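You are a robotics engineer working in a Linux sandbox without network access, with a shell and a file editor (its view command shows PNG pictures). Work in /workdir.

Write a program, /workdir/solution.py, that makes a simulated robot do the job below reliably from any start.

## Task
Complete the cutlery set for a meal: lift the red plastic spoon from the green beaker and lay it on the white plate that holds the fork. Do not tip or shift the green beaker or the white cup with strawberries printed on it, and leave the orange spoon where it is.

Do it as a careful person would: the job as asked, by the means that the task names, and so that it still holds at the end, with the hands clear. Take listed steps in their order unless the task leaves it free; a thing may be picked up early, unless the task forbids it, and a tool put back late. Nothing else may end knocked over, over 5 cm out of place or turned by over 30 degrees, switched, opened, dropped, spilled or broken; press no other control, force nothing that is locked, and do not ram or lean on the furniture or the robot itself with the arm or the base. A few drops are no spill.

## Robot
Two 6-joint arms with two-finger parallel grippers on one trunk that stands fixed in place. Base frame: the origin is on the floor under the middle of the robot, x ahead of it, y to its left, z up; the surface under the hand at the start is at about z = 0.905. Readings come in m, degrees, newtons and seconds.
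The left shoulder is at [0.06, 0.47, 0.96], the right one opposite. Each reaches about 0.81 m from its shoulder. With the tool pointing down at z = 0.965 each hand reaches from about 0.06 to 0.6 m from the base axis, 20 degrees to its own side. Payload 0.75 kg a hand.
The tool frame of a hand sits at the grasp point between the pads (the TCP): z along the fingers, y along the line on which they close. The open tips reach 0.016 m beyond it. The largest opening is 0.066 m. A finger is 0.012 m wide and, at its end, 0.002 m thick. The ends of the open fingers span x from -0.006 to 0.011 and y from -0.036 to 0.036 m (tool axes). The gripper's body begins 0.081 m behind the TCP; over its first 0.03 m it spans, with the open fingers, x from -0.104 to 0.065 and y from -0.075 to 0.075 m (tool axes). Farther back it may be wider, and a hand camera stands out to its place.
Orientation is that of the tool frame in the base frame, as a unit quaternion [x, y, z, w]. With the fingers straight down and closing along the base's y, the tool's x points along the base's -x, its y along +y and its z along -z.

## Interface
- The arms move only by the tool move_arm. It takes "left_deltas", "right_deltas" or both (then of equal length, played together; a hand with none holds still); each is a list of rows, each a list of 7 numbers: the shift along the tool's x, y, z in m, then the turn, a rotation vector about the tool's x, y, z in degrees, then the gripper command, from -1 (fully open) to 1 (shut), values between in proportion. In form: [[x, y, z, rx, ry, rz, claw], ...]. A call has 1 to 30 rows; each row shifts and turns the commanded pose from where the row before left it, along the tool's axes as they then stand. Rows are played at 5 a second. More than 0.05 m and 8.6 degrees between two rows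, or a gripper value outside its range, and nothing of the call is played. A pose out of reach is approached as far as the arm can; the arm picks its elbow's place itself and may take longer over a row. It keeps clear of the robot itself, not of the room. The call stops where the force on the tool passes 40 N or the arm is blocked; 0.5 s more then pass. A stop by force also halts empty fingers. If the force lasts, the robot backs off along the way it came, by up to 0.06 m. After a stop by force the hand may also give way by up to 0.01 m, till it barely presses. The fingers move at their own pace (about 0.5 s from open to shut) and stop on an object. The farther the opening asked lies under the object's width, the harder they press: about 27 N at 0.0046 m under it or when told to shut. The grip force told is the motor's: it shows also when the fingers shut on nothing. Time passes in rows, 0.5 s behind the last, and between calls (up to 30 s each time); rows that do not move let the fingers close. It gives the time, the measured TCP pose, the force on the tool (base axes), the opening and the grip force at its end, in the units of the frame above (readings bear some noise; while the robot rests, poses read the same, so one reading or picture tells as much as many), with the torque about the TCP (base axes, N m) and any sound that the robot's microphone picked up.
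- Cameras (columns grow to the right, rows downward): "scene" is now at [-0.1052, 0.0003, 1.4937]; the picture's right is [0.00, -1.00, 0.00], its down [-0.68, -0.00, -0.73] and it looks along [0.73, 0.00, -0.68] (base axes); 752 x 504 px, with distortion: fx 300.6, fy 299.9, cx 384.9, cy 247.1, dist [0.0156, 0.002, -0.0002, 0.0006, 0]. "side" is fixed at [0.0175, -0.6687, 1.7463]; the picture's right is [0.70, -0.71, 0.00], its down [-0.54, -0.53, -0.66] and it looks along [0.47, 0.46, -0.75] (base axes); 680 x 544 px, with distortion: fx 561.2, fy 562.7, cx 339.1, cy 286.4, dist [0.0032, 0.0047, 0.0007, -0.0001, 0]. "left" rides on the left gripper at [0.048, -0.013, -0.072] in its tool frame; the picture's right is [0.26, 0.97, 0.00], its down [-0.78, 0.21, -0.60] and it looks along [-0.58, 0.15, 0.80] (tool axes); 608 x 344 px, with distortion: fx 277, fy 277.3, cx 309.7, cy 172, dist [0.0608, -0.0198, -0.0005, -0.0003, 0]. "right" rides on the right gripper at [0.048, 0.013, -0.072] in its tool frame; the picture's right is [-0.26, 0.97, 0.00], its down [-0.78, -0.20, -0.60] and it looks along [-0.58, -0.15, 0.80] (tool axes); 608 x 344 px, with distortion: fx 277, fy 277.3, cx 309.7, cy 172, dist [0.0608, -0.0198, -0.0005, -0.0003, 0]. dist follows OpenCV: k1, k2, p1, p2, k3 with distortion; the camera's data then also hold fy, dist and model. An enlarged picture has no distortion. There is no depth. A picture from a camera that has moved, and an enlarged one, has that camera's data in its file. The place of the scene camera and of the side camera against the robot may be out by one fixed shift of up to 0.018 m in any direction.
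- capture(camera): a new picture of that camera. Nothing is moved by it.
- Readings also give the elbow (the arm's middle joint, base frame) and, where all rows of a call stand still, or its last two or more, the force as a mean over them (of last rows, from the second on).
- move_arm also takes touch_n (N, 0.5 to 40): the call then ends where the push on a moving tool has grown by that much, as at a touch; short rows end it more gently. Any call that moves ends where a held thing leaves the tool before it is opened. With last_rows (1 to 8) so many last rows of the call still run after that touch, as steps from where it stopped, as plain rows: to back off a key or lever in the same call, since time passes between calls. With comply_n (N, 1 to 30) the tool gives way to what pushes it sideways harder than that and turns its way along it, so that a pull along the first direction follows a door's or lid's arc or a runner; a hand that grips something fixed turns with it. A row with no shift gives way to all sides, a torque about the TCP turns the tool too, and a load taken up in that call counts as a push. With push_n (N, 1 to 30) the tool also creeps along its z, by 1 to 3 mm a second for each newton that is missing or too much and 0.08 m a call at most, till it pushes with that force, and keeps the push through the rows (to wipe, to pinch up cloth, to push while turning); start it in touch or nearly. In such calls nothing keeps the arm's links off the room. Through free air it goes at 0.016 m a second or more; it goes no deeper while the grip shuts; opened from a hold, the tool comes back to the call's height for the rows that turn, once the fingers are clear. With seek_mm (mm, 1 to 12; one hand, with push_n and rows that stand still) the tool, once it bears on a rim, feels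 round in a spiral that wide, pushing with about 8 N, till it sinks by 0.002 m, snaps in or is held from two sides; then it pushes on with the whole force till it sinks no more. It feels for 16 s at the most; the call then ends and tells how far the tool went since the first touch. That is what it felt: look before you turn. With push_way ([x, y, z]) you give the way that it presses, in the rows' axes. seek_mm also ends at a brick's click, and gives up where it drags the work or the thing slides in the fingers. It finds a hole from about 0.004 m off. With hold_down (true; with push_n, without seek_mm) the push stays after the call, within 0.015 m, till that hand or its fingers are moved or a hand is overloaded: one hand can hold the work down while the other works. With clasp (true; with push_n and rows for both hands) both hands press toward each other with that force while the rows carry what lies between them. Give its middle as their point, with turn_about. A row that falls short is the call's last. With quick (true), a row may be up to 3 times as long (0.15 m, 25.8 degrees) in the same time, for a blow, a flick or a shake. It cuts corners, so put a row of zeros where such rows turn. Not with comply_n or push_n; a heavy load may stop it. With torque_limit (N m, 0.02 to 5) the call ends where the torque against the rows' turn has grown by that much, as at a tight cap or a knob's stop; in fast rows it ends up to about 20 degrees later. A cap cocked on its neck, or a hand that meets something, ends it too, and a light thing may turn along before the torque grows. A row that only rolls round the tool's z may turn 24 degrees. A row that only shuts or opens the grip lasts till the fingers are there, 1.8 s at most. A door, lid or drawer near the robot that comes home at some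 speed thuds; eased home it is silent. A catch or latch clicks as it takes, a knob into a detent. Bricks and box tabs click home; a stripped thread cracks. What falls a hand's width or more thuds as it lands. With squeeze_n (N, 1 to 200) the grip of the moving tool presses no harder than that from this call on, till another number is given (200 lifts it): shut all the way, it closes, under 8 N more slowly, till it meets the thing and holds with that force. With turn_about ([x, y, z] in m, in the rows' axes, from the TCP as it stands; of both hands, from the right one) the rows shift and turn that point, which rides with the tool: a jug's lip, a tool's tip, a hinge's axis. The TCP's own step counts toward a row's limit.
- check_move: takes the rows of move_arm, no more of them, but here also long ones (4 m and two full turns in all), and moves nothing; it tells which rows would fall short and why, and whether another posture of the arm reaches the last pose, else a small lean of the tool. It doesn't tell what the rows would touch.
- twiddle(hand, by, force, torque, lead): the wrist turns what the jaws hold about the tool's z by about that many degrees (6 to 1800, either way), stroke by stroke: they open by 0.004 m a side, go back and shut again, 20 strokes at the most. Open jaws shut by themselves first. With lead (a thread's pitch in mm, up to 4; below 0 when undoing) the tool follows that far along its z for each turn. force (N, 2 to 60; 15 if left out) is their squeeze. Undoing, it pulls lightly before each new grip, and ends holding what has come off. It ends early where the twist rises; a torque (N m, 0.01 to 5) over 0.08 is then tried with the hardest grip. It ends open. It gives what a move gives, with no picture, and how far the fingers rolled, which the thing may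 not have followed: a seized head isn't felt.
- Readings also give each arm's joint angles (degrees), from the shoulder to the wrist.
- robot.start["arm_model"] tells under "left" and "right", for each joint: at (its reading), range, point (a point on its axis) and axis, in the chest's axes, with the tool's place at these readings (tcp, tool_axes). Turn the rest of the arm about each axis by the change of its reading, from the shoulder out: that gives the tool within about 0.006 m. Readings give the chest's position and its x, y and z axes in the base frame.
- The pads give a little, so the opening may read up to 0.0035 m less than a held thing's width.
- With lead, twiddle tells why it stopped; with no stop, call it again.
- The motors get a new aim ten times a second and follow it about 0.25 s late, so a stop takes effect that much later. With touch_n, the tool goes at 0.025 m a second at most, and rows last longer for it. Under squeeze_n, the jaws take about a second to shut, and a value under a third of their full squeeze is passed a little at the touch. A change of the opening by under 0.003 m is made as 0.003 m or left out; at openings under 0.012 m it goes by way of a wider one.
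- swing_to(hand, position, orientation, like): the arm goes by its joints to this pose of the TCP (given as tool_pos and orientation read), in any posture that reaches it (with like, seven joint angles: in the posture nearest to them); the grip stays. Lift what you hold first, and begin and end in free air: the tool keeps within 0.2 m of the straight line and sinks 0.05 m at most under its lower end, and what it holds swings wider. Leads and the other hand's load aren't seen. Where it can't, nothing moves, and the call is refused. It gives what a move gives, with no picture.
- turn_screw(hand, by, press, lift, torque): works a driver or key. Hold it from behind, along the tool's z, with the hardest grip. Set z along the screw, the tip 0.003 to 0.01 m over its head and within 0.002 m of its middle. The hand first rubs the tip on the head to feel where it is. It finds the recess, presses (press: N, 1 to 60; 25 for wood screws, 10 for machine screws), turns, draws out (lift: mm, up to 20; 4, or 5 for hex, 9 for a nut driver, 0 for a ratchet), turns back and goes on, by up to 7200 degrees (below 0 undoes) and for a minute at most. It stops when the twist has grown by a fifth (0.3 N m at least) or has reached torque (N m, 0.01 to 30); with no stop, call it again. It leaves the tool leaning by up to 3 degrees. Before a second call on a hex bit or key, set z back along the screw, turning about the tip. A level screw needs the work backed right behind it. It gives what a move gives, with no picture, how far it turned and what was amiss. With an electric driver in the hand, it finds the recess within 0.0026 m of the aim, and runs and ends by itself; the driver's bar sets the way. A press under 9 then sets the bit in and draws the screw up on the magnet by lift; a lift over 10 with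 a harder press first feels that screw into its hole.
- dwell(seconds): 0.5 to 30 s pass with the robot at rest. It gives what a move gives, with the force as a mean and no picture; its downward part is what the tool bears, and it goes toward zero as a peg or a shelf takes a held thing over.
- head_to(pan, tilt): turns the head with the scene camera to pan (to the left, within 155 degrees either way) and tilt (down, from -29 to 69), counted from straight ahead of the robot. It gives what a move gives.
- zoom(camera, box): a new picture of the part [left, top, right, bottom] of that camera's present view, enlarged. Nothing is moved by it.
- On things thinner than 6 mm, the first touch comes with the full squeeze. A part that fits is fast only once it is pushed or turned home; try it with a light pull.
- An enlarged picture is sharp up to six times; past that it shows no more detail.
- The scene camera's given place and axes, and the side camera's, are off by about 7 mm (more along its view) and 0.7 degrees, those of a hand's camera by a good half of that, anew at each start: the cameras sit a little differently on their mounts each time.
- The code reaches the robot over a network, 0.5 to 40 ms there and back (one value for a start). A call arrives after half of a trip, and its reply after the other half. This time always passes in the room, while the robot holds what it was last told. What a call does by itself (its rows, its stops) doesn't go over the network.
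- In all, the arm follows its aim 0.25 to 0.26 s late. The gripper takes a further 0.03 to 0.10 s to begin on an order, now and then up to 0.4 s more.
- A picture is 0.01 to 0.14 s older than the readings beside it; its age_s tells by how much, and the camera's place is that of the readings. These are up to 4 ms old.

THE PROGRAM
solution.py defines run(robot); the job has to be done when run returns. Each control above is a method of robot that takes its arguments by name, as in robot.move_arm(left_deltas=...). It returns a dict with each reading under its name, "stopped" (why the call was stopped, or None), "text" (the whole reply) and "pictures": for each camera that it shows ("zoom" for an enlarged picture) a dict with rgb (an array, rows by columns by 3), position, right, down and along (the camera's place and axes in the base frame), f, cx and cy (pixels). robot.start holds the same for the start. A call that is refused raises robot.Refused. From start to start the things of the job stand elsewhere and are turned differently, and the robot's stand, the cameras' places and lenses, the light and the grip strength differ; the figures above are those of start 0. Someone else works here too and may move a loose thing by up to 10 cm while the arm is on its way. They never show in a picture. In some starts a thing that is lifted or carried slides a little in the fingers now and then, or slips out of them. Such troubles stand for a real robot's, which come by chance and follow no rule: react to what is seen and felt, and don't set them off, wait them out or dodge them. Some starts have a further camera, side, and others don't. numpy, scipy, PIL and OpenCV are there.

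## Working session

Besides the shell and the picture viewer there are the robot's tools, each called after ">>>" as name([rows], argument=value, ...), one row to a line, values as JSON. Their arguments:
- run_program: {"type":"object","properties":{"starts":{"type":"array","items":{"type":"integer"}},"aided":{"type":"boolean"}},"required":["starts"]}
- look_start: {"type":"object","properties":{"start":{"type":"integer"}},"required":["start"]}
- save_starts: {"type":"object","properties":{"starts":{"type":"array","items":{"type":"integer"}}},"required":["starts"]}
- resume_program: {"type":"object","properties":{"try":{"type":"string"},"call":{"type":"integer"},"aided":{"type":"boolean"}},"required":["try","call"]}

Start 0 reads:
time_s: 0.0
left_tool_pos: [0.3028, 0.1843, 1.1047]
left_orientation: [0.0, 1.0, 0.003, -0.004]
left_contact_force: [0.6, 0.3, -0.6]
left_moment: [0.0, 0.02, 0.0]
left_opening: 0.0661
left_finger_force: 0.1
left_joint angles: [49.6, 4.2, 0.0, 76.3, 0.1, 100.1, 49.6]
left_elbow: [0.113, 0.408, 1.2551]
right_tool_pos: [0.3521, -0.6899, 1.0911]
right_orientation: [0.001, 1.0, 0.01, -0.016]
right_contact_force: [-0.2, -1.0, 0.1]
right_moment: [0.04, 0.0, 0.02]
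right_opening: 0.0661
right_finger_force: 0.1
right_joint angles: [-36.9, 2.9, 0.0, 80.5, -0.2, 98.7, -36.9]
right_elbow: [0.1201, -0.5149, 1.257]
chest position: [0.0001, -0.0001, 0.9602]
chest axes: [[1.0, 0.0, 0.0], [0.0, 1.0, 0.0], [0.0, 0.0, 1.0]]
head pan, tilt: [0.2, 43.2]
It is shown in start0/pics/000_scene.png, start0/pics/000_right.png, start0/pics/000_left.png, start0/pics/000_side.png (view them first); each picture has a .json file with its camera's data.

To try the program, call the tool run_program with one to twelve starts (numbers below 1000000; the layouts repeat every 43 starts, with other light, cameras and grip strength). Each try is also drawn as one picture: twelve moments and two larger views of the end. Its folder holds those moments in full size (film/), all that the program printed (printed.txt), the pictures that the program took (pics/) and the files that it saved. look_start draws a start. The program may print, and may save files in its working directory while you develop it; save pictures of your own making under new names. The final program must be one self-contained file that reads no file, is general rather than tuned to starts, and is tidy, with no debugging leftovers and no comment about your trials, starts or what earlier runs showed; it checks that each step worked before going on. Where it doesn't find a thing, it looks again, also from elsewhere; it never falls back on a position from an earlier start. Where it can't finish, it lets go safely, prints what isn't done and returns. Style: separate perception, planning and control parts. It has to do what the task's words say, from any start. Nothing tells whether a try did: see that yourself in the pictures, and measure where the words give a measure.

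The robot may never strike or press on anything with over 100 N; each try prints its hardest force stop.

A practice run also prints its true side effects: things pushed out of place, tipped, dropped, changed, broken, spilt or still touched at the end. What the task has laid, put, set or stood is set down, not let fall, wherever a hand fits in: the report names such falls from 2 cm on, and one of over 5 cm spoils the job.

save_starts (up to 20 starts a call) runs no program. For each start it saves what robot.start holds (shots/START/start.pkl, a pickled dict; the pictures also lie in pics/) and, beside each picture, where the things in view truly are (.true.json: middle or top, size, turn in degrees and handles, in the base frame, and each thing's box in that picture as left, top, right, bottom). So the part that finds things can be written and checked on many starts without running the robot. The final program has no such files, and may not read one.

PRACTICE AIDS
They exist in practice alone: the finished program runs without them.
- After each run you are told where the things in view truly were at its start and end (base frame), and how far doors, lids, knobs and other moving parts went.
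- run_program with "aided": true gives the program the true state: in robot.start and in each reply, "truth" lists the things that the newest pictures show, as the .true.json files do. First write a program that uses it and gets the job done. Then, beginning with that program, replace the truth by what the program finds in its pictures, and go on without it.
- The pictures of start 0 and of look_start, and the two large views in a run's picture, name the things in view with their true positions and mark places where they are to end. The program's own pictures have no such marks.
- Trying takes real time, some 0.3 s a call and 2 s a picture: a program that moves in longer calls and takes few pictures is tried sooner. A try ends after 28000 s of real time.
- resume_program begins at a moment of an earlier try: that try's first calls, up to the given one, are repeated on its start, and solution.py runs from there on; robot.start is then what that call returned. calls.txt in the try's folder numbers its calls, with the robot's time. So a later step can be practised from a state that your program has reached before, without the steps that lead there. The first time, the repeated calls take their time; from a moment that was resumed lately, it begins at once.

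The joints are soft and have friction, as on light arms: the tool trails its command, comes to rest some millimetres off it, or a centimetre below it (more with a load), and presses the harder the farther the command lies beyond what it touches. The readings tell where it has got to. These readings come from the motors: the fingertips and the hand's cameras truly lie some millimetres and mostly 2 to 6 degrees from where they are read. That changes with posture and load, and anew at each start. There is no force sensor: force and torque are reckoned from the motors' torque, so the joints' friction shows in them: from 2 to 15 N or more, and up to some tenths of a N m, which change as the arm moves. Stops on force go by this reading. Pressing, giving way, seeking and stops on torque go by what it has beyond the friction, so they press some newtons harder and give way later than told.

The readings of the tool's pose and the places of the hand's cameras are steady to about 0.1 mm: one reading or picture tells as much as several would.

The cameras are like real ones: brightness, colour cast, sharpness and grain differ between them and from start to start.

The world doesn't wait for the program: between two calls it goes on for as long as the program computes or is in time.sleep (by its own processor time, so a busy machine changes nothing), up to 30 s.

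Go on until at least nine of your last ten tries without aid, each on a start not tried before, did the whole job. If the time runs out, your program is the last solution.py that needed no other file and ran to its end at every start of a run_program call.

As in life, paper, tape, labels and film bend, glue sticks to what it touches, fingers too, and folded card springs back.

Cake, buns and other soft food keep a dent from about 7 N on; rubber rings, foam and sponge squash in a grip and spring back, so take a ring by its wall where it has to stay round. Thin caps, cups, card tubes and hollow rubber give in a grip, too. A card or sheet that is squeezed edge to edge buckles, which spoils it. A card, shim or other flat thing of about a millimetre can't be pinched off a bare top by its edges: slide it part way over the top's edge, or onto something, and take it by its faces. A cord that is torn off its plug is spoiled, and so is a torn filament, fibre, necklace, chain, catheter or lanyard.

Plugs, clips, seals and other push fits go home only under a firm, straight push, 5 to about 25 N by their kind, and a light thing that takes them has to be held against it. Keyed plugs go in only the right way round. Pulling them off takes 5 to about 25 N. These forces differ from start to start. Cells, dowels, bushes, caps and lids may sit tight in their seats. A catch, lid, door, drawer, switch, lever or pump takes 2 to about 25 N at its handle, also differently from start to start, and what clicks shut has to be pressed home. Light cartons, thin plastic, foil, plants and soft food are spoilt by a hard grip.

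```bash
cd /workdir; ls -laR . | head -50; cat start0/pics/*.json; nproc; python3 -V; python3 -c "import numpy, scipy, cv2, PIL; print(numpy.__version__, scipy.__version__, cv2.__version__, PIL.__version__)"; pip list 2>/dev/null
```

```text
.:
total 16
drwxr-xr-x  4 agent agent 4096 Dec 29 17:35 .
drwxr-xr-x 22 root  root  4096 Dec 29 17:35 ..
drwxr-xr-x  2 agent agent 4096 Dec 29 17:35 pics
drwxr-xr-x  3 agent agent 4096 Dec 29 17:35 start0

./pics:
total 8
drwxr-xr-x 2 agent agent 4096 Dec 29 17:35 .
drwxr-xr-x 4 agent agent 4096 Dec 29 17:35 ..

./start0:
total 12
drwxr-xr-x 3 agent agent 4096 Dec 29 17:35 .
drwxr-xr-x 4 agent agent 4096 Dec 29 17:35 ..
drwxr-xr-x 2 agent agent 4096 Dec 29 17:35 pics

./start0/pics:
total 1712
drwxr-xr-x 2 agent agent   4096 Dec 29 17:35 .
drwxr-xr-x 3 agent agent   4096 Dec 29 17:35 ..
-rw-r--r-- 1 agent agent    275 Jan  1  1970 000_left.json
-rw-r--r-- 1 agent agent 341936 Jan  1  1970 000_left.png
-rw-r--r-- 1 agent agent    279 Jan  1  1970 000_right.json
-rw-r--r-- 1 agent agent 269938 Jan  1  1970 000_right.png
-rw-r--r-- 1 agent agent    269 Jan  1  1970 000_scene.json
-rw-r--r-- 1 agent agent 542484 Jan  1  1970 000_scene.png
-rw-r--r-- 1 agent agent    277 Jan  1  1970 000_side.json
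-rw-r--r-- 1 agent agent 566723 Jan  1  1970 000_side.png
{"position": [0.2554, 0.1715, 1.1774], "right": [-0.2553, 0.9668, 0.009], "down": [0.78, 0.2005, 0.5927], "along": [0.5713, 0.1584, -0.8054], "f": 277.0, "cx": 309.7, "cy": 172.0, "fy": 277.3, "dist": [0.0608, -0.0198, -0.0005, -0.0003, 0], "model": "radial", "age_s": 0.048}{"position": [0.3054, -0.6786, 1.1652], "right": [0.2576, 0.9662, 0.0115], "down": [0.7931, -0.2182, 0.5687], "along": [0.552, -0.1374, -0.8225], "f": 277.0, "cx": 309.7, "cy": 172.0, "fy": 277.3, "dist": [0.0608, -0.0198, -0.0005, -0.0003, 0], "model": "radial", "age_s": 0.047}{"position": [-0.1052, 0.0003, 1.4937], "right": [0.003, -1.0, 0.0], "down": [-0.684, -0.0021, -0.7295], "along": [0.7295, 0.0022, -0.684], "f": 300.6, "cx": 384.9, "cy": 247.1, "fy": 299.9, "dist": [0.0156, 0.002, -0.0002, 0.0006, 0], "model": "radial", "age_s": 0.04}{"position": [0.0175, -0.6687, 1.7463], "right": [0.7004, -0.7137, 0.0], "down": [-0.5385, -0.5285, -0.6563], "along": [0.4684, 0.4597, -0.7545], "f": 561.2, "cx": 339.1, "cy": 286.4, "fy": 562.7, "dist": [0.0032, 0.0047, 0.0007, -0.0001, 0], "model": "radial", "age_s": 0.046}2
Python 3.13.15
2.3.5 1.16.1 4.12.0 12.3.0
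```

View /workdir/start0/pics/000_scene.png

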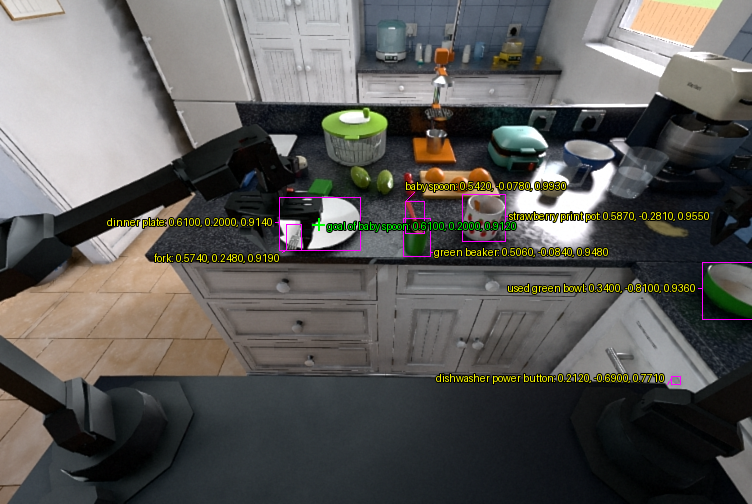

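View /workdir/start0/pics/000_side.png

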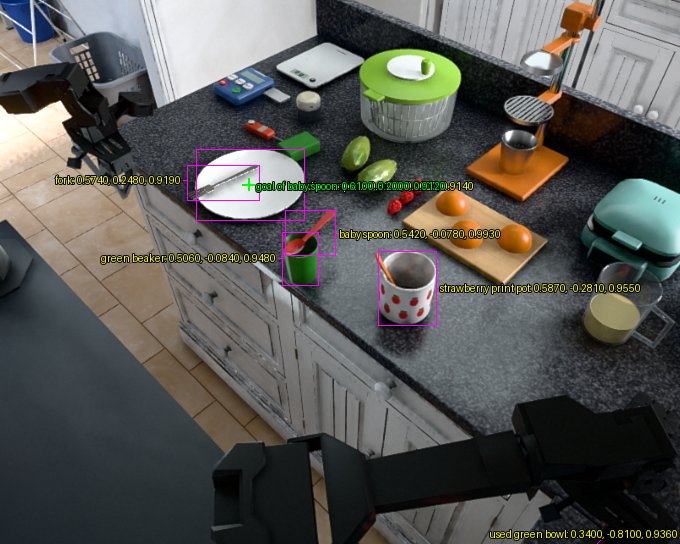

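View /workdir/start0/pics/000_left.png

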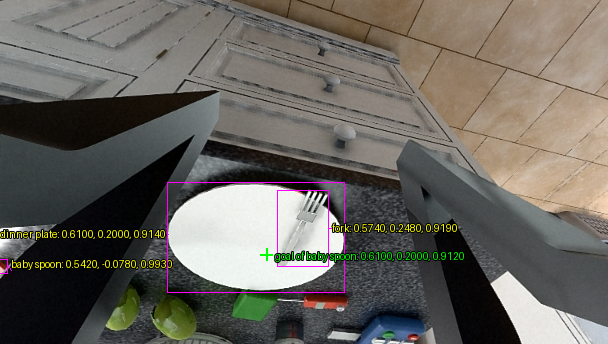

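View /workdir/start0/pics/000_right.png

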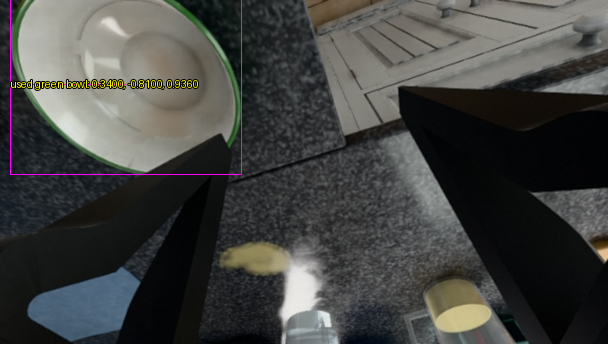

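>>> save_starts(starts=[0,1,2,3,4,5,6,7,8,9,10,11,12,13,14,15,16,17,18,19])

```text
shots/0: start.pkl, pics/000_scene.true.json, pics/000_right.true.json, pics/000_left.true.json, pics/000_side.true.json
shots/1: start.pkl, pics/000_scene.true.json, pics/000_right.true.json, pics/000_left.true.json, pics/000_side.true.json
shots/2: start.pkl, pics/000_scene.true.json, pics/000_right.true.json, pics/000_left.true.json, pics/000_side.true.json
shots/3: start.pkl, pics/000_scene.true.json, pics/000_right.true.json, pics/000_left.true.json, pics/000_side.true.json
shots/4: start.pkl, pics/000_scene.true.json, pics/000_right.true.json, pics/000_left.true.json, pics/000_side.true.json
shots/5: start.pkl, pics/000_scene.true.json, pics/000_right.true.json, pics/000_left.true.json, pics/000_side.true.json
shots/6: start.pkl, pics/000_scene.true.json, pics/000_right.true.json, pics/000_left.true.json, pics/000_side.true.json
shots/7: start.pkl, pics/000_scene.true.json, pics/000_right.true.json, pics/000_left.true.json, pics/000_side.true.json
shots/8: start.pkl, pics/000_scene.true.json, pics/000_right.true.json, pics/000_left.true.json, pics/000_side.true.json
shots/9: start.pkl, pics/000_scene.true.json, pics/000_right.true.json, pics/000_left.true.json, pics/000_side.true.json
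shots/10: start.pkl, pics/000_scene.true.json, pics/000_right.true.json, pics/000_left.true.json, pics/000_side.true.json
shots/11: start.pkl, pics/000_scene.true.json, pics/000_right.true.json, pics/000_left.true.json, pics/000_side.true.json
shots/12: start.pkl, pics/000_scene.true.json, pics/000_right.true.json, pics/000_left.true.json, pics/000_side.true.json
shots/13: start.pkl, pics/000_scene.true.json, pics/000_right.true.json, pics/000_left.true.json, pics/000_side.true.json
shots/14: start.pkl, pics/000_scene.true.json, pics/000_right.true.json, pics/000_left.true.json, pics/000_side.true.json
shots/15: start.pkl, pics/000_scene.true.json, pics/000_right.true.json, pics/000_left.true.json, pics/000_side.true.json
shots/16: start.pkl, pics/000_scene.true.json, pics/000_right.true.json, pics/000_left.true.json, pics/000_side.true.json
shots/17: start.pkl, pics/000_scene.true.json, pics/000_right.true.json, pics/000_left.true.json, pics/000_side.true.json
shots/18: start.pkl, pics/000_scene.true.json, pics/000_right.true.json, pics/000_left.true.json, pics/000_side.true.json
shots/19: start.pkl, pics/000_scene.true.json, pics/000_right.true.json, pics/000_left.true.json, pics/000_side.true.json
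```

```bash
cd /workdir; ls -R shots/0; cat shots/0/pics/000_scene.true.json; echo; cat shots/0/pics/000_side.true.json; python3 -c "
import pickle
s=pickle.load(open('shots/0/start.pkl','rb'))
for k,v in s.items():
    if k=='pictures':
        for c,p in v.items(): print(c,{a:(b.shape if hasattr(b,'shape') and a=='rgb' else b) for a,b in p.items()})
    else: print(k,repr(v))
"
```

```text
shots/0:
pics
start.pkl

shots/0/pics:
000_left.json
000_left.png
000_left.true.json
000_right.json
000_right.png
000_right.true.json
000_scene.json
000_scene.png
000_scene.true.json
000_side.json
000_side.png
000_side.true.json
{"time_s": 0.0, "things": [{"name": "baby spoon", "centre": [0.542, -0.078, 0.993], "size": [0.026, 0.147, 0.006], "yaw": 100.0, "tilt": 0, "foot_top_z": [0.99, 0.996], "box": [405, 201, 424, 233]}, {"name": "dinner plate", "centre": [0.61, 0.2, 0.914], "size": [0.25, 0.25, 0.019], "yaw": 90.0, "tilt": 0, "foot_top_z": [0.905, 0.924], "box": [279, 197, 360, 250]}, {"name": "green beaker", "centre": [0.506, -0.084, 0.948], "size": [0.07, 0.067, 0.085], "yaw": 100.0, "tilt": 0, "foot_top_z": [0.905, 0.99], "box": [403, 218, 430, 256]}, {"name": "strawberry print pot", "centre": [0.587, -0.281, 0.955], "size": [0.098, 0.096, 0.1], "yaw": -137.0, "tilt": 0, "foot_top_z": [0.905, 1.005], "box": [462, 194, 505, 241]}, {"name": "used green bowl", "centre": [0.34, -0.81, 0.936], "size": [0.144, 0.14, 0.061], "yaw": 130.0, "tilt": 0, "foot_top_z": [0.905, 0.966], "box": [702, 262, 782, 319]}, {"name": "fork", "centre": [0.574, 0.248, 0.919], "size": [0.025, 0.19, 0.004], "yaw": 89.0, "tilt": 5, "foot_top_z": [0.91, 0.929], "box": [286, 224, 301, 250]}, {"name": "dishwasher power button", "centre": [0.212, -0.69, 0.771], "handles": [[0.212, -0.688, 0.771]], "moves":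 "slides", "axis": [0.0, -1.0, 0.0], "now": -0.0, "shut_open": [0.0, 0.002], "box": [671, 376, 680, 384]}]}
{"time_s": 0.0, "things": [{"name": "baby spoon", "centre": [0.542, -0.078, 0.993], "size": [0.026, 0.147, 0.006], "yaw": 100.0, "tilt": 0, "foot_top_z": [0.99, 0.996], "box": [285, 210, 335, 255]}, {"name": "dinner plate", "centre": [0.61, 0.2, 0.914], "size": [0.25, 0.25, 0.019], "yaw": 90.0, "tilt": 0, "foot_top_z": [0.905, 0.924], "box": [196, 149, 304, 220]}, {"name": "green beaker", "centre": [0.506, -0.084, 0.948], "size": [0.07, 0.067, 0.085], "yaw": 100.0, "tilt": 0, "foot_top_z": [0.905, 0.99], "box": [282, 232, 318, 285]}, {"name": "strawberry print pot", "centre": [0.587, -0.281, 0.955], "size": [0.098, 0.096, 0.1], "yaw": -137.0, "tilt": 0, "foot_top_z": [0.905, 1.005], "box": [378, 251, 436, 325]}, {"name": "used green bowl", "centre": [0.34, -0.81, 0.936], "size": [0.144, 0.14, 0.061], "yaw": 130.0, "tilt": 0, "foot_top_z": [0.905, 0.966], "box": [572, 567, 629, 575]}, {"name": "fork", "centre": [0.574, 0.248, 0.919], "size": [0.025, 0.19, 0.004], "yaw": 89.0, "tilt": 5, "foot_top_z": [0.91, 0.929], "box": [187, 165, 259, 200]}, {"name": "dishwasher power button", "centre": [0.212, -0.69, 0.771], "handles": [[0.212, -0.688, 0.771]], "moves": "slides", "axis": [0.0, -1.0, 0.0], "now": -0.0, "shut_open": [0.0, 0.002]}]}stopped None
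text 'time_s: 0.0\nleft_tool_pos: [0.3028, 0.1843, 1.1047]\nleft_orientation: [0.0, 1.0, 0.003, -0.004]\nleft_contact_force: [0.6, 0.3, -0.6]\nleft_moment: [0.0, 0.02, 0.0]\nleft_opening: 0.0661\nleft_finger_force: 0.1\nleft_joint angles: [49.6, 4.2, 0.0, 76.3, 0.1, 100.1, 49.6]\nleft_elbow: [0.113, 0.408, 1.2551]\nright_tool_pos: [0.3521, -0.6899, 1.0911]\nright_orientation: [0.001, 1.0, 0.01, -0.016]\nright_contact_force: [-0.2, -1.0, 0.1]\nright_moment: [0.04, 0.0, 0.02]\nright_opening: 0.0661\nright_finger_force: 0.1\nright_joint angles: [-36.9, 2.9, 0.0, 80.5, -0.2, 98.7, -36.9]\nright_elbow: [0.1201, -0.5149, 1.257]\nchest position: [0.0001, -0.0001, 0.9602]\nchest axes: [[1.0, 0.0, 0.0], [0.0, 1.0, 0.0], [0.0, 0.0, 1.0]]\nhead pan, tilt: [0.2, 43.2]'
time_s 0.0
left_tool_pos [0.3028, 0.1843, 1.1047]
left_orientation [0.0, 1.0, 0.003, -0.004]
left_contact_force [0.6, 0.3, -0.6]
left_moment [0.0, 0.02, 0.0]
left_opening 0.0661
left_finger_force 0.1
left_joint angles [49.6, 4.2, 0.0, 76.3, 0.1, 100.1, 49.6]
left_elbow [0.113, 0.408, 1.2551]
right_tool_pos [0.3521, -0.6899, 1.0911]
right_orientation [0.001, 1.0, 0.01, -0.016]
right_contact_force [-0.2, -1.0, 0.1]
right_moment [0.04, 0.0, 0.02]
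right_opening 0.0661
right_finger_force 0.1
right_joint angles [-36.9, 2.9, 0.0, 80.5, -0.2, 98.7, -36.9]
right_elbow [0.1201, -0.5149, 1.257]
chest position [0.0001, -0.0001, 0.9602]
chest axes [[1.0, 0.0, 0.0], [0.0, 1.0, 0.0], [0.0, 0.0, 1.0]]
head pan, tilt [0.2, 43.2]
scene {'position': array([-1.0520e-01,  3.0000e-04,  1.4937e+00]), 'right': array([ 0.003, -1.   ,  0.   ]), 'down': array([-0.684 , -0.0021, -0.7295]), 'along': array([ 0.7295,  0.0022, -0.684 ]), 'f': 300.6, 'cx': 384.9, 'cy': 247.1, 'fy': 299.9, 'dist': array([ 0.0156,  0.002 , -0.0002,  0.0006,  0.    ]), 'model': 'radial', 'age_s': 0.04, 'rgb': (504, 752, 3)}
right {'position': array([ 0.3054, -0.6786,  1.1652]), 'right': array([0.2576, 0.9662, 0.0115]), 'down': array([ 0.7931, -0.2182,  0.5687]), 'along': array([ 0.552 , -0.1374, -0.8225]), 'f': 277.0, 'cx': 309.7, 'cy': 172.0, 'fy': 277.3, 'dist': array([ 0.0608, -0.0198, -0.0005, -0.0003,  0.    ]), 'model': 'radial', 'age_s': 0.047, 'rgb': (344, 608, 3)}
left {'position': array([0.2554, 0.1715, 1.1774]), 'right': array([-0.2553,  0.9668,  0.009 ]), 'down': array([0.78  , 0.2005, 0.5927]), 'along': array([ 0.5713,  0.1584, -0.8054]), 'f': 277.0, 'cx': 309.7, 'cy': 172.0, 'fy': 277.3, 'dist': array([ 0.0608, -0.0198, -0.0005, -0.0003,  0.    ]), 'model': 'radial', 'age_s': 0.048, 'rgb': (344, 608, 3)}
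side {'position': array([ 0.0175, -0.6687,  1.7463]), 'right': array([ 0.7004, -0.7137,  0.    ]), 'down': array([-0.5385, -0.5285, -0.6563]), 'along': array([ 0.4684,  0.4597, -0.7545]), 'f': 561.2, 'cx': 339.1, 'cy': 286.4, 'fy': 562.7, 'dist': array([ 0.0032,  0.0047,  0.0007, -0.0001,  0.    ]), 'model': 'radial', 'age_s': 0.046, 'rgb': (544, 680, 3)}
arm_model {'left': {'at': [49.62, 4.19, 0.0, 76.27, 0.08, 100.13, 49.57], 'range': [[-175.0, 175.0], [-104.0, 70.0], [0.0, 0.0], [2.0, 178.0], [-175.0, 175.0], [-105.0, 126.0], [-175.0, 175.0]], 'point': [[0.06, 0.47, -0.048], [0.06, 0.47, 0.0], [0.06, 0.47, 0.0], [0.1127, 0.4081, 0.2948], [0.2405, 0.2578, 0.328], [0.3044, 0.1827, 0.3446], [0.3036, 0.1834, 0.2398]], 'axis': [[0.0, 0.0, -1.0], [0.7617, 0.6479, 0.0], [0.0, 0.0, 0.0], [0.7617, 0.6479, 0.0], [-0.639, 0.7512, -0.1657], [0.7619, 0.6477, -0.0014], [0.0077, -0.0069, 0.9999]], 'slides': [False, False, False, False, False, False, False], 'tcp': [0.3029, 0.1841, 0.1448], 'tool_axes': [[-1.0, 0.0002, 0.0069], [0.0003, 1.0, 0.0069], [-0.0069, 0.0069, -1.0]]}, 'right': {'at': [-36.87, 2.95, 0.0, 80.49, -0.19, 98.67, -36.87], 'range': [[-175.0, 175.0], [-104.0, 70.0], [0.0, 0.0], [2.0, 178.0], [-175.0, 175.0], [-105.0, 126.0], [-175.0, 175.0]], 'point': [[0.06, -0.47, -0.0481], [0.06, -0.47, 0.0], [0.06, -0.47, 0.0], [0.1199, -0.5149, 0.2965], [0.2789, -0.6341, 0.3194], [0.3583, -0.6938, 0.3308], [0.3551, -0.6917, 0.2262]], 'axis': [[0.0, 0.0, 1.0], [0.6, 0.8, 0.0], [0.0, 0.0, 0.0], [0.6, 0.8, 0.0], [0.7948, -0.5961, 0.1143], [0.6003, 0.7998, -0.0032], [-0.0314, 0.0195, -0.9993]], 'slides': [False, False, False, False, False, False, False], 'tcp': [0.3522, -0.6899, 0.1312], 'tool_axes': [[-0.9995, 0.0009, 0.0306], [0.0015, 0.9998, 0.0195], [-0.0306, 0.0195, -0.9993]]}}
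```

>>> save_starts(starts=[20,21,22,23,24,25,26,27,28,29,30,31,32,33,34,35,36,37,38,39])

```text
shots/20: start.pkl, pics/000_scene.true.json, pics/000_right.true.json, pics/000_left.true.json, pics/000_side.true.json
shots/21: start.pkl, pics/000_scene.true.json, pics/000_right.true.json, pics/000_left.true.json, pics/000_side.true.json
shots/22: start.pkl, pics/000_scene.true.json, pics/000_right.true.json, pics/000_left.true.json, pics/000_side.true.json
shots/23: start.pkl, pics/000_scene.true.json, pics/000_right.true.json, pics/000_left.true.json, pics/000_side.true.json
shots/24: start.pkl, pics/000_scene.true.json, pics/000_right.true.json, pics/000_left.true.json, pics/000_side.true.json
shots/25: start.pkl, pics/000_scene.true.json, pics/000_right.true.json, pics/000_left.true.json, pics/000_side.true.json
shots/26: start.pkl, pics/000_scene.true.json, pics/000_right.true.json, pics/000_left.true.json, pics/000_side.true.json
shots/27: start.pkl, pics/000_scene.true.json, pics/000_right.true.json, pics/000_left.true.json, pics/000_side.true.json
shots/28: start.pkl, pics/000_scene.true.json, pics/000_right.true.json, pics/000_left.true.json, pics/000_side.true.json
shots/29: start.pkl, pics/000_scene.true.json, pics/000_right.true.json, pics/000_left.true.json, pics/000_side.true.json
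shots/30: start.pkl, pics/000_scene.true.json, pics/000_right.true.json, pics/000_left.true.json, pics/000_side.true.json
shots/31: start.pkl, pics/000_scene.true.json, pics/000_right.true.json, pics/000_left.true.json, pics/000_side.true.json
shots/32: start.pkl, pics/000_scene.true.json, pics/000_right.true.json, pics/000_left.true.json, pics/000_side.true.json
shots/33: start.pkl, pics/000_scene.true.json, pics/000_right.true.json, pics/000_left.true.json, pics/000_side.true.json
shots/34: start.pkl, pics/000_scene.true.json, pics/000_right.true.json, pics/000_left.true.json, pics/000_side.true.json
shots/35: start.pkl, pics/000_scene.true.json, pics/000_right.true.json, pics/000_left.true.json, pics/000_side.true.json
shots/36: start.pkl, pics/000_scene.true.json, pics/000_right.true.json, pics/000_left.true.json, pics/000_side.true.json
shots/37: start.pkl, pics/000_scene.true.json, pics/000_right.true.json, pics/000_left.true.json, pics/000_side.true.json
shots/38: start.pkl, pics/000_scene.true.json, pics/000_right.true.json, pics/000_left.true.json, pics/000_side.true.json
shots/39: start.pkl, pics/000_scene.true.json, pics/000_right.true.json, pics/000_left.true.json, pics/000_side.true.json
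```

```bash
cd /workdir; mkdir -p dev; cat > dev/summ.py <<'E'
import pickle,json,glob,os,sys,numpy as np
for i in sorted(int(os.path.basename(p)) for p in glob.glob('shots/*')):
    s=pickle.load(open(f'shots/{i}/start.pkl','rb'))
    T={}
    for f in glob.glob(f'shots/{i}/pics/*.true.json'):
        for t in json.load(open(f))['things']: T[t['name']]=t
    def g(n):
        t=T.get(n)
        return '-' if not t else f"{t['centre']} y{t['yaw']:.0f} t{t['tilt']}"
    print(i,'side' in s,'sp',g('baby spoon'),'bk',g('green beaker'),'pl',g('dinner plate'),'fk',g('fork'),'pot',g('strawberry print pot'),[n for n in T if n not in('baby spoon','green beaker','dinner plate','fork','strawberry print pot')])
    print('    ',s['left_tool_pos'],s['right_tool_pos'],s['head pan, tilt'],s['scene']['position'],s['scene']['f'], [T[n]['size'] for n in ('baby spoon','green beaker','dinner plate','fork','strawberry print pot') if n in T])
E
python3 dev/summ.py
```

```text
0 False sp [0.542, -0.078, 0.993] y100 t0 bk [0.506, -0.084, 0.948] y100 t0 pl [0.61, 0.2, 0.914] y90 t0 fk [0.574, 0.248, 0.919] y89 t5 pot [0.587, -0.281, 0.955] y-137 t0 ['used green bowl', 'dishwasher power button']Traceback (most recent call last):
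  File "/workdir/dev/summ.py", line 11, in <module>
    print('    ',s['left_tool_pos'],s['right_tool_pos'],s['head pan, tilt'],s['scene']['position'],s['scene']['f'], [T[n]['size'] for n in ('baby spoon','green beaker','dinner plate','fork','strawberry print pot') if n in T])
                                                                            ~^^^^^^^^^
KeyError: 'scene'
```

```bash
cd /workdir; sed -i "s/'side' in s,/'side' in s['pictures'],/; s/s\['scene'\]/s['pictures']['scene']/g" dev/summ.py; python3 dev/summ.py
```

```text
0 True sp [0.542, -0.078, 0.993] y100 t0 bk [0.506, -0.084, 0.948] y100 t0 pl [0.61, 0.2, 0.914] y90 t0 fk [0.574, 0.248, 0.919] y89 t5 pot [0.587, -0.281, 0.955] y-137 t0 ['used green bowl', 'dishwasher power button']
     [0.3028, 0.1843, 1.1047] [0.3521, -0.6899, 1.0911] [0.2, 43.2] [-1.0520e-01  3.0000e-04  1.4937e+00] 300.6 [[0.026, 0.147, 0.006], [0.07, 0.067, 0.085], [0.25, 0.25, 0.019], [0.025, 0.19, 0.004], [0.098, 0.096, 0.1]]
1 True sp [0.603, -0.321, 0.977] y-159 t66 bk [0.636, -0.076, 0.948] y9 t0 pl [0.61, 0.15, 0.914] y90 t0 fk [0.574, 0.198, 0.919] y89 t5 pot [0.613, -0.348, 0.955] y-159 t0 []
     [0.31, 0.171, 1.1049] [0.2624, -0.1233, 1.1045] [2.6, 43.0] [-0.1051  0.0045  1.4941] 293.3 [[0.026, 0.147, 0.006], [0.07, 0.067, 0.085], [0.25, 0.25, 0.019], [0.025, 0.19, 0.004], [0.098, 0.096, 0.1]]
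2 True sp [0.526, -0.129, 0.977] y176 t66 bk [0.449, -0.008, 0.948] y178 t0 pl [0.56, 0.2, 0.914] y90 t0 fk [0.524, 0.248, 0.919] y89 t5 pot [0.524, -0.157, 0.955] y176 t0 []
     [0.2724, 0.2267, 1.1544] [0.2785, -0.0812, 1.1033] [9.9, 52.2] [-0.1173  0.0156  1.4786] 337.4 [[0.026, 0.147, 0.006], [0.07, 0.067, 0.085], [0.25, 0.25, 0.019], [0.025, 0.19, 0.004], [0.098, 0.096, 0.1]]
3 True sp [0.595, -0.336, 0.977] y-13 t66 bk [0.455, 0.004, 0.948] y112 t0 pl [0.56, 0.2, 0.914] y90 t0 fk [0.524, 0.248, 0.919] y89 t5 pot [0.601, -0.309, 0.955] y-13 t0 ['used green bowl', 'blender speed dial', 'dishwasher power button', 'dishwasher program dial', 'batter jug', 'used side plate', 'blender', 'measuring jug']
     [0.2848, 0.2108, 1.1567] [0.3722, -0.6603, 1.0879] [3.5, 39.8] [-0.1019  0.0063  1.4999] 315.8 [[0.026, 0.147, 0.006], [0.07, 0.067, 0.085], [0.25, 0.25, 0.019], [0.025, 0.19, 0.004], [0.098, 0.096, 0.1]]
4 True sp [0.537, -0.03, 0.993] y-61 t0 bk [0.569, -0.012, 0.948] y-61 t0 pl [0.56, 0.2, 0.914] y90 t0 fk [0.524, 0.248, 0.919] y89 t5 pot [0.583, -0.172, 0.955] y138 t0 ['used green bowl', 'dishwasher program dial', 'used side plate', 'batter jug', 'measuring jug']
     [0.2922, 0.2002, 1.139] [0.3646, -0.6729, 1.0915] [6.4, 39.7] [-0.1023  0.0118  1.5   ] 315.5 [[0.026, 0.147, 0.006], [0.07, 0.067, 0.085], [0.25, 0.25, 0.019], [0.025, 0.19, 0.004], [0.098, 0.096, 0.1]]
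5 True sp [0.455, -0.238, 0.977] y-42 t66 bk [0.578, -0.043, 0.948] y86 t0 pl [0.56, 0.15, 0.914] y90 t0 fk [0.524, 0.198, 0.919] y89 t5 pot [0.474, -0.217, 0.955] y-42 t0 []
     [0.2618, 0.126, 1.1042] [0.2796, -0.0768, 1.1033] [5.3, 35.9] [-0.0987  0.01    1.5071] 295.1 [[0.026, 0.147, 0.006], [0.07, 0.067, 0.085], [0.25, 0.25, 0.019], [0.025, 0.19, 0.004], [0.098, 0.096, 0.1]]
6 True sp [0.536, -0.271, 0.977] y-114 t66 bk [0.618, 0.018, 0.948] y-12 t0 pl [0.56, 0.2, 0.914] y90 t0 fk [0.524, 0.248, 0.919] y89 t5 pot [0.562, -0.282, 0.955] y-114 t0 []
     [0.3157, 0.162, 1.1036] [0.2844, -0.0564, 1.103] [-1.0, 30.6] [-0.0943 -0.002   1.5174] 309.1 [[0.026, 0.147, 0.006], [0.07, 0.067, 0.085], [0.25, 0.25, 0.019], [0.025, 0.19, 0.004], [0.098, 0.096, 0.1]]
7 True sp [0.514, -0.26, 0.977] y-55 t66 bk [0.466, 0.008, 0.948] y-82 t0 pl [0.56, 0.2, 0.914] y90 t0 fk [0.524, 0.248, 0.919] y89 t5 pot [0.537, -0.244, 0.955] y-55 t0 ['used green bowl', 'batter jug', 'used side plate', 'measuring jug']
     [0.3198, 0.2705, 1.126] [0.3725, -0.6603, 1.0924] [-10.5, 46.9] [-0.111  -0.0178  1.4873] 345.9 [[0.026, 0.147, 0.006], [0.07, 0.067, 0.085], [0.25, 0.25, 0.019], [0.025, 0.19, 0.004], [0.098, 0.096, 0.1]]
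8 True sp [0.551, -0.081, 0.977] y175 t66 bk [0.613, 0.01, 0.948] y-53 t0 pl [0.61, 0.25, 0.914] y90 t0 fk [0.574, 0.298, 0.919] y89 t5 pot [0.549, -0.109, 0.955] y175 t0 []
     [0.291, 0.2023, 1.1051] [0.2799, -0.0759, 1.1036] [20.3, 36.7] [-0.1056  0.0374  1.5056] 317.8 [[0.026, 0.147, 0.006], [0.07, 0.067, 0.085], [0.25, 0.25, 0.019], [0.025, 0.19, 0.004], [0.098, 0.096, 0.1]]
9 True sp [0.506, -0.111, 0.993] y-59 t0 bk [0.538, -0.092, 0.948] y-59 t0 pl [0.61, 0.15, 0.914] y90 t0 fk [0.574, 0.198, 0.919] y89 t5 pot [0.638, -0.254, 0.955] y-55 t0 ['used green bowl', 'blender speed dial', 'dishwasher power button', 'used side plate', 'dishwasher program dial', 'blender jug', 'blender']
     [0.2685, 0.1101, 1.1302] [0.3384, -0.707, 1.0913] [-10.3, 50.2] [-0.1149 -0.0167  1.4818] 350.9 [[0.026, 0.147, 0.006], [0.07, 0.067, 0.085], [0.25, 0.25, 0.019], [0.025, 0.19, 0.004], [0.098, 0.096, 0.1]]
10 True sp [0.456, -0.115, 0.977] y-83 t66 bk [0.661, 0.014, 0.948] y-95 t0 pl [0.56, 0.2, 0.914] y90 t0 fk [0.524, 0.248, 0.919] y89 t5 pot [0.484, -0.112, 0.955] y-83 t0 ['green sponge', 'probe thermometer', 'thermometer power button']
     [0.337, 0.2489, 1.105] [0.2801, -0.0737, 1.1027] [-2.8, 46.6] [-0.1091 -0.0049  1.4878] 310.7 [[0.026, 0.147, 0.006], [0.07, 0.067, 0.085], [0.25, 0.25, 0.019], [0.025, 0.19, 0.004], [0.098, 0.096, 0.1]]
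11 True sp [0.666, -0.067, 0.993] y174 t0 bk [0.662, -0.104, 0.948] y174 t0 pl [0.61, 0.15, 0.914] y90 t0 fk [0.574, 0.198, 0.919] y89 t5 pot [0.648, -0.359, 0.955] y-105 t0 []
     [0.3089, 0.1745, 1.104] [0.2778, -0.084, 1.103] [6.2, 30.0] [-0.0946  0.0121  1.5186] 337.3 [[0.026, 0.147, 0.006], [0.07, 0.067, 0.085], [0.25, 0.25, 0.019], [0.025, 0.19, 0.004], [0.098, 0.096, 0.1]]
12 True sp [0.604, -0.133, 0.977] y-125 t66 bk [0.614, -0.009, 0.948] y-55 t0 pl [0.61, 0.2, 0.914] y90 t0 fk [0.574, 0.248, 0.919] y89 t5 pot [0.627, -0.149, 0.955] y-124 t0 []
     [0.3106, 0.1715, 1.105] [0.2764, -0.0877, 1.1032] [6.8, 33.4] [-0.0971  0.0132  1.5119] 334.3 [[0.026, 0.147, 0.006], [0.07, 0.067, 0.085], [0.25, 0.25, 0.019], [0.025, 0.19, 0.004], [0.098, 0.096, 0.1]]
13 True sp [0.652, -0.288, 0.977] y-175 t66 bk [0.625, -0.057, 0.948] y-49 t0 pl [0.61, 0.15, 0.914] y90 t0 fk [0.574, 0.198, 0.919] y89 t5 pot [0.654, -0.316, 0.955] y-175 t0 []
     [0.2611, 0.1265, 1.1417] [0.2697, -0.1075, 1.104] [-11.1, 44.6] [-0.1087 -0.0193  1.4912] 345.3 [[0.026, 0.147, 0.006], [0.07, 0.067, 0.085], [0.25, 0.25, 0.019], [0.025, 0.19, 0.004], [0.098, 0.096, 0.1]]
14 True sp [0.471, -0.185, 0.977] y-162 t66 bk [0.519, -0.046, 0.948] y55 t0 pl [0.56, 0.15, 0.914] y90 t0 fk [0.524, 0.198, 0.919] y89 t5 pot [0.48, -0.212, 0.955] y-162 t0 []
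     [0.3134, 0.1658, 1.1046] [0.2691, -0.1083, 1.1047] [-1.2, 35.6] [-0.098  -0.0022  1.5078] 301.9 [[0.026, 0.147, 0.006], [0.07, 0.067, 0.085], [0.25, 0.25, 0.019], [0.025, 0.19, 0.004], [0.098, 0.096, 0.1]]
15 True sp [0.471, -0.062, 0.993] y-40 t0 bk [0.495, -0.034, 0.948] y-40 t0 pl [0.56, 0.2, 0.914] y90 t0 fk [0.524, 0.248, 0.919] y89 t5 pot [0.523, -0.245, 0.955] y-88 t0 ['used green bowl', 'used side plate', 'dishwasher program dial', 'batter jug', 'measuring jug']
     [0.2957, 0.1956, 1.1332] [0.3616, -0.6769, 1.0916] [-4.2, 43.9] [-0.1062 -0.0075  1.4926] 339.7 [[0.026, 0.147, 0.006], [0.07, 0.067, 0.085], [0.25, 0.25, 0.019], [0.025, 0.19, 0.004], [0.098, 0.096, 0.1]]
16 True sp [0.57, -0.066, 0.993] y-123 t0 bk [0.601, -0.086, 0.948] y-123 t0 pl [0.56, 0.15, 0.914] y90 t0 fk [0.524, 0.198, 0.919] y89 t5 pot [0.603, -0.34, 0.955] y-118 t0 ['used green bowl', 'blender speed dial', 'dishwasher power button', 'dishwasher program dial', 'used side plate', 'blender jug', 'blender', 'batter jug']
     [0.3001, 0.1892, 1.1051] [0.3434, -0.7013, 1.0905] [7.3, 38.9] [-0.1017  0.0135  1.5015] 289.9 [[0.026, 0.147, 0.006], [0.07, 0.067, 0.085], [0.25, 0.25, 0.019], [0.025, 0.19, 0.004], [0.098, 0.096, 0.1]]
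17 True sp [0.444, -0.308, 0.977] y-83 t66 bk [0.511, -0.084, 0.948] y-35 t0 pl [0.56, 0.15, 0.914] y90 t0 fk [0.524, 0.198, 0.919] y89 t5 pot [0.472, -0.305, 0.955] y-83 t0 ['used green bowl', 'used side plate', 'batter jug']
     [0.3129, 0.1669, 1.1354] [0.3406, -0.7044, 1.0913] [5.3, 48.8] [-0.1121  0.0087  1.4841] 373.4 [[0.026, 0.147, 0.006], [0.07, 0.067, 0.085], [0.25, 0.25, 0.019], [0.025, 0.19, 0.004], [0.098, 0.096, 0.1]]
18 True sp [0.591, -0.032, 0.993] y129 t0 bk [0.562, -0.055, 0.948] y129 t0 pl [0.56, 0.2, 0.914] y90 t0 fk [0.524, 0.248, 0.919] y89 t5 pot [0.564, -0.282, 0.955] y27 t0 ['used green bowl', 'blender speed dial', 'dishwasher power button', 'dishwasher program dial', 'used side plate', 'blender jug', 'blender']
     [0.2601, 0.128, 1.1046] [0.2797, -0.6242, 1.1179] [-13.5, 50.7] [-0.1165 -0.0217  1.481 ] 318.3 [[0.026, 0.147, 0.006], [0.07, 0.067, 0.085], [0.25, 0.25, 0.019], [0.025, 0.19, 0.004], [0.098, 0.096, 0.1]]
19 True sp [0.635, -0.199, 0.977] y-138 t66 bk [0.619, -0.088, 0.948] y75 t0 pl [0.61, 0.15, 0.914] y90 t0 fk [0.574, 0.198, 0.919] y89 t5 pot [0.654, -0.22, 0.955] y-138 t0 []
     [0.3145, 0.1637, 1.1044] [0.2681, -0.1117, 1.1037] [-11.0, 49.6] [-0.1145 -0.0181  1.4827] 288.4 [[0.026, 0.147, 0.006], [0.07, 0.067, 0.085], [0.25, 0.25, 0.019], [0.025, 0.19, 0.004], [0.098, 0.096, 0.1]]
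20 True sp [0.726, -0.131, 0.993] y116 t0 bk [0.693, -0.148, 0.948] y116 t0 pl [0.61, 0.05, 0.914] y90 t0 fk [0.574, 0.098, 0.919] y89 t5 pot [0.653, -0.36, 0.955] y-55 t0 []
     [0.2769, 0.087, 1.1032] [0.2608, -0.1272, 1.1049] [-1.4, 45.1] [-0.1072 -0.0024  1.4904] 395.5 [[0.026, 0.147, 0.006], [0.07, 0.067, 0.085], [0.25, 0.25, 0.019], [0.025, 0.19, 0.004], [0.098, 0.096, 0.1]]
21 True sp [0.552, -0.329, 0.977] y-49 t66 bk [0.7, -0.099, 0.948] y3 t0 pl [0.61, 0.15, 0.914] y90 t0 fk [0.574, 0.198, 0.919] y89 t5 pot [0.573, -0.31, 0.955] y-49 t0 []
     [0.273, 0.0987, 1.1032] [0.2704, -0.1053, 1.1046] [0.9, 33.1] [-0.0961  0.0017  1.5126] 289.3 [[0.026, 0.147, 0.006], [0.07, 0.067, 0.085], [0.25, 0.25, 0.019], [0.025, 0.19, 0.004], [0.098, 0.096, 0.1]]
22 True sp [0.533, -0.017, 0.993] y16 t0 bk [0.523, 0.018, 0.948] y16 t0 pl [0.61, 0.2, 0.914] y90 t0 fk [0.574, 0.248, 0.919] y89 t5 pot [0.596, -0.152, 0.955] y120 t0 ['used green bowl', 'dishwasher power button', 'used side plate']
     [0.3075, 0.1756, 1.1047] [0.3679, -0.6674, 1.092] [3.2, 44.2] [-0.1064  0.0055  1.492 ] 295.0 [[0.026, 0.147, 0.006], [0.07, 0.067, 0.085], [0.25, 0.25, 0.019], [0.025, 0.19, 0.004], [0.098, 0.096, 0.1]]
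23 True sp [0.623, -0.047, 0.993] y-2 t0 bk [0.624, -0.01, 0.948] y-2 t0 pl [0.56, 0.2, 0.914] y90 t0 fk [0.524, 0.248, 0.919] y89 t5 pot [0.483, -0.194, 0.955] y-98 t0 ['used green bowl', 'blender speed dial', 'dishwasher power button', 'blender', 'used side plate', 'dishwasher program dial', 'batter jug', 'measuring jug']
     [0.2925, 0.1995, 1.1467] [0.3616, -0.6767, 1.0915] [-4.1, 37.0] [-0.0995 -0.0076  1.5051] 337.1 [[0.026, 0.147, 0.006], [0.07, 0.067, 0.085], [0.25, 0.25, 0.019], [0.025, 0.19, 0.004], [0.098, 0.096, 0.1]]
24 True sp [0.487, -0.322, 0.977] y-138 t66 bk [0.635, -0.095, 0.948] y147 t0 pl [0.56, 0.15, 0.914] y90 t0 fk [0.524, 0.198, 0.919] y89 t5 pot [0.506, -0.343, 0.955] y-138 t0 []
     [0.3161, 0.1605, 1.1047] [0.2767, -0.0869, 1.1039] [-15.4, 29.2] [-0.0974 -0.0301  1.5201] 294.5 [[0.026, 0.147, 0.006], [0.07, 0.067, 0.085], [0.25, 0.25, 0.019], [0.025, 0.19, 0.004], [0.098, 0.096, 0.1]]
25 True sp [0.524, -0.135, 0.993] y-9 t0 bk [0.53, -0.098, 0.948] y-9 t0 pl [0.61, 0.15, 0.914] y90 t0 fk [0.574, 0.198, 0.919] y89 t5 pot [0.654, -0.161, 0.955] y96 t0 ['used green bowl', 'blender speed dial', 'dishwasher power button', 'used side plate', 'dishwasher program dial', 'blender jug', 'blender']
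     [0.2624, 0.1243, 1.1046] [0.3363, -0.7096, 1.0942] [2.2, 37.8] [-0.0999  0.0041  1.5036] 356.7 [[0.026, 0.147, 0.006], [0.07, 0.067, 0.085], [0.25, 0.25, 0.019], [0.025, 0.19, 0.004], [0.098, 0.096, 0.1]]
26 True sp [0.536, -0.01, 0.993] y-55 t0 bk [0.566, 0.011, 0.948] y-55 t0 pl [0.66, 0.2, 0.914] y90 t0 fk [0.624, 0.248, 0.919] y89 t5 pot [0.732, -0.144, 0.955] y-178 t0 ['used green bowl', 'dishwasher power button', 'dishwasher program dial', 'blender']
     [0.3012, 0.187, 1.1046] [0.3654, -0.6711, 1.0874] [2.6, 39.6] [-0.1016  0.0047  1.5003] 333.4 [[0.026, 0.147, 0.006], [0.07, 0.067, 0.085], [0.25, 0.25, 0.019], [0.025, 0.19, 0.004], [0.098, 0.096, 0.1]]
27 True sp [0.575, -0.335, 0.977] y-64 t66 bk [0.572, -0.033, 0.948] y-173 t0 pl [0.61, 0.15, 0.914] y90 t0 fk [0.574, 0.198, 0.919] y89 t5 pot [0.6, -0.323, 0.955] y-64 t0 []
     [0.2588, 0.1311, 1.1304] [0.2785, -0.0817, 1.1038] [-13.5, 35.4] [-0.1009 -0.0254  1.5081] 358.8 [[0.026, 0.147, 0.006], [0.07, 0.067, 0.085], [0.25, 0.25, 0.019], [0.025, 0.19, 0.004], [0.098, 0.096, 0.1]]
28 True sp [0.433, -0.027, 0.993] y-105 t0 bk [0.469, -0.036, 0.948] y-105 t0 pl [0.56, 0.2, 0.914] y90 t0 fk [0.524, 0.248, 0.919] y89 t5 pot [0.482, -0.198, 0.955] y42 t0 ['used green bowl', 'blender speed dial', 'dishwasher power button', 'dishwasher program dial', 'used side plate', 'blender', 'batter jug', 'measuring jug']
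     [0.2567, 0.135, 1.1426] [0.365, -0.671, 1.0907] [-9.0, 33.1] [-0.0974 -0.0174  1.5125] 365.8 [[0.026, 0.147, 0.006], [0.07, 0.067, 0.085], [0.25, 0.25, 0.019], [0.025, 0.19, 0.004], [0.098, 0.096, 0.1]]
29 True sp [0.513, -0.046, 0.993] y129 t0 bk [0.484, -0.07, 0.948] y129 t0 pl [0.56, 0.2, 0.914] y90 t0 fk [0.524, 0.248, 0.919] y89 t5 pot [0.618, -0.135, 0.955] y84 t0 ['used green bowl', 'batter jug', 'measuring jug']
     [0.2609, 0.1272, 1.105] [0.358, -0.681, 1.089] [4.5, 43.3] [-0.1057  0.008   1.4935] 396.8 [[0.026, 0.147, 0.006], [0.07, 0.067, 0.085], [0.25, 0.25, 0.019], [0.025, 0.19, 0.004], [0.098, 0.096, 0.1]]
30 True sp [0.568, -0.294, 0.977] y-138 t66 bk [0.469, -0.046, 0.948] y153 t0 pl [0.56, 0.2, 0.914] y90 t0 fk [0.524, 0.248, 0.919] y89 t5 pot [0.587, -0.315, 0.955] y-138 t0 ['used green bowl', 'batter jug', 'measuring jug', 'green sponge', 'probe thermometer', 'thermometer power button']
     [0.3342, 0.2521, 1.1054] [0.3641, -0.6726, 1.0911] [1.7, 33.0] [-0.0961  0.0032  1.5127] 388.5 [[0.026, 0.147, 0.006], [0.07, 0.067, 0.085], [0.25, 0.25, 0.019], [0.025, 0.19, 0.004], [0.098, 0.096, 0.1]]
31 True sp [0.474, -0.304, 0.977] y-179 t66 bk [0.61, -0.062, 0.948] y107 t0 pl [0.56, 0.15, 0.914] y90 t0 fk [0.524, 0.198, 0.919] y89 t5 pot [0.474, -0.332, 0.955] y-179 t0 ['used green bowl', 'batter jug']
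     [0.2972, 0.1933, 1.1052] [0.3471, -0.697, 1.0901] [1.7, 37.2] [-0.0994  0.0031  1.5047] 382.6 [[0.026, 0.147, 0.006], [0.07, 0.067, 0.085], [0.25, 0.25, 0.019], [0.025, 0.19, 0.004], [0.098, 0.096, 0.1]]
32 True sp [0.495, -0.172, 0.993] y-97 t0 bk [0.532, -0.177, 0.948] y-97 t0 pl [0.56, 0.2, 0.914] y90 t0 fk [0.524, 0.248, 0.919] y89 t5 pot [0.521, -0.309, 0.955] y53 t0 ['used green bowl', 'blender speed dial', 'blender jug', 'blender', 'used side plate', 'dishwasher program dial']
     [0.262, 0.1244, 1.1282] [0.3337, -0.7122, 1.0913] [-8.8, 33.0] [-0.0972 -0.0171  1.5127] 338.8 [[0.026, 0.147, 0.006], [0.07, 0.067, 0.085], [0.25, 0.25, 0.019], [0.025, 0.19, 0.004], [0.098, 0.096, 0.1]]
33 True sp [0.552, -0.1, 0.993] y2 t0 bk [0.551, -0.063, 0.948] y2 t0 pl [0.61, 0.2, 0.914] y90 t0 fk [0.574, 0.248, 0.919] y89 t5 pot [0.664, -0.216, 0.955] y-110 t0 ['used green bowl', 'used side plate']
     [0.2983, 0.1909, 1.1052] [0.3528, -0.6892, 1.0899] [10.2, 31.3] [-0.0966  0.0198  1.5159] 388.3 [[0.026, 0.147, 0.006], [0.07, 0.067, 0.085], [0.25, 0.25, 0.019], [0.025, 0.19, 0.004], [0.098, 0.096, 0.1]]
34 True sp [0.503, -0.308, 0.977] y151 t66 bk [0.638, -0.04, 0.948] y50 t0 pl [0.56, 0.15, 0.914] y90 t0 fk [0.524, 0.198, 0.919] y89 t5 pot [0.489, -0.333, 0.955] y151 t0 []
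     [0.265, 0.1191, 1.1042] [0.2709, -0.1026, 1.1045] [-9.5, 44.5] [-0.108  -0.0166  1.4915] 284.5 [[0.026, 0.147, 0.006], [0.07, 0.067, 0.085], [0.25, 0.25, 0.019], [0.025, 0.19, 0.004], [0.098, 0.096, 0.1]]
35 True sp [0.599, -0.329, 0.977] y-119 t66 bk [0.453, -0.096, 0.948] y-158 t0 pl [0.56, 0.15, 0.914] y90 t0 fk [0.524, 0.198, 0.919] y89 t5 pot [0.624, -0.343, 0.955] y-119 t0 []
     [0.2667, 0.1146, 1.1041] [0.2641, -0.1214, 1.1376] [-17.9, 53.5] [-0.1221 -0.0274  1.4766] 304.0 [[0.026, 0.147, 0.006], [0.07, 0.067, 0.085], [0.25, 0.25, 0.019], [0.025, 0.19, 0.004], [0.098, 0.096, 0.1]]
36 True sp [0.658, -0.187, 0.993] y-65 t0 bk [0.692, -0.171, 0.948] y-65 t0 pl [0.61, 0.15, 0.914] y90 t0 fk [0.574, 0.198, 0.919] y89 t5 pot [0.569, -0.354, 0.955] y-3 t0 ['used green bowl', 'blender speed dial', 'dishwasher power button', 'used side plate', 'dishwasher program dial', 'blender jug', 'blender']
     [0.2643, 0.1201, 1.1046] [0.3224, -0.725, 1.0903] [-10.0, 32.0] [-0.0969 -0.0194  1.5147] 296.2 [[0.026, 0.147, 0.006], [0.07, 0.067, 0.085], [0.25, 0.25, 0.019], [0.025, 0.19, 0.004], [0.098, 0.096, 0.1]]
37 True sp [0.516, -0.035, 0.993] y-167 t0 bk [0.525, -0.071, 0.948] y-167 t0 pl [0.56, 0.2, 0.914] y90 t0 fk [0.524, 0.248, 0.919] y89 t5 pot [0.593, -0.191, 0.955] y168 t0 ['used green bowl', 'blender speed dial', 'used side plate', 'blender', 'batter jug', 'measuring jug']
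     [0.3044, 0.1808, 1.1046] [0.3584, -0.6808, 1.0899] [-9.1, 39.5] [-0.1028 -0.0167  1.5004] 294.1 [[0.026, 0.147, 0.006], [0.07, 0.067, 0.085], [0.25, 0.25, 0.019], [0.025, 0.19, 0.004], [0.098, 0.096, 0.1]]
38 True sp [0.529, -0.297, 0.977] y-88 t66 bk [0.63, -0.077, 0.948] y68 t0 pl [0.61, 0.15, 0.914] y90 t0 fk [0.574, 0.198, 0.919] y89 t5 pot [0.557, -0.296, 0.955] y-88 t0 []
     [0.2589, 0.1314, 1.1043] [0.2732, -0.0965, 1.1038] [7.1, 29.8] [-0.0946  0.014   1.5191] 334.4 [[0.026, 0.147, 0.006], [0.07, 0.067, 0.085], [0.25, 0.25, 0.019], [0.025, 0.19, 0.004], [0.098, 0.096, 0.1]]
39 True sp [0.597, -0.323, 0.977] y-23 t66 bk [0.468, -0.019, 0.948] y-105 t0 pl [0.56, 0.2, 0.914] y90 t0 fk [0.524, 0.248, 0.919] y89 t5 pot [0.608, -0.297, 0.955] y-23 t0 []
     [0.3137, 0.165, 1.1044] [0.28, -0.0772, 1.1261] [-12.7, 32.6] [-0.0984 -0.0245  1.5135] 305.0 [[0.026, 0.147, 0.006], [0.07, 0.067, 0.085], [0.25, 0.25, 0.019], [0.025, 0.19, 0.004], [0.098, 0.096, 0.1]]
```

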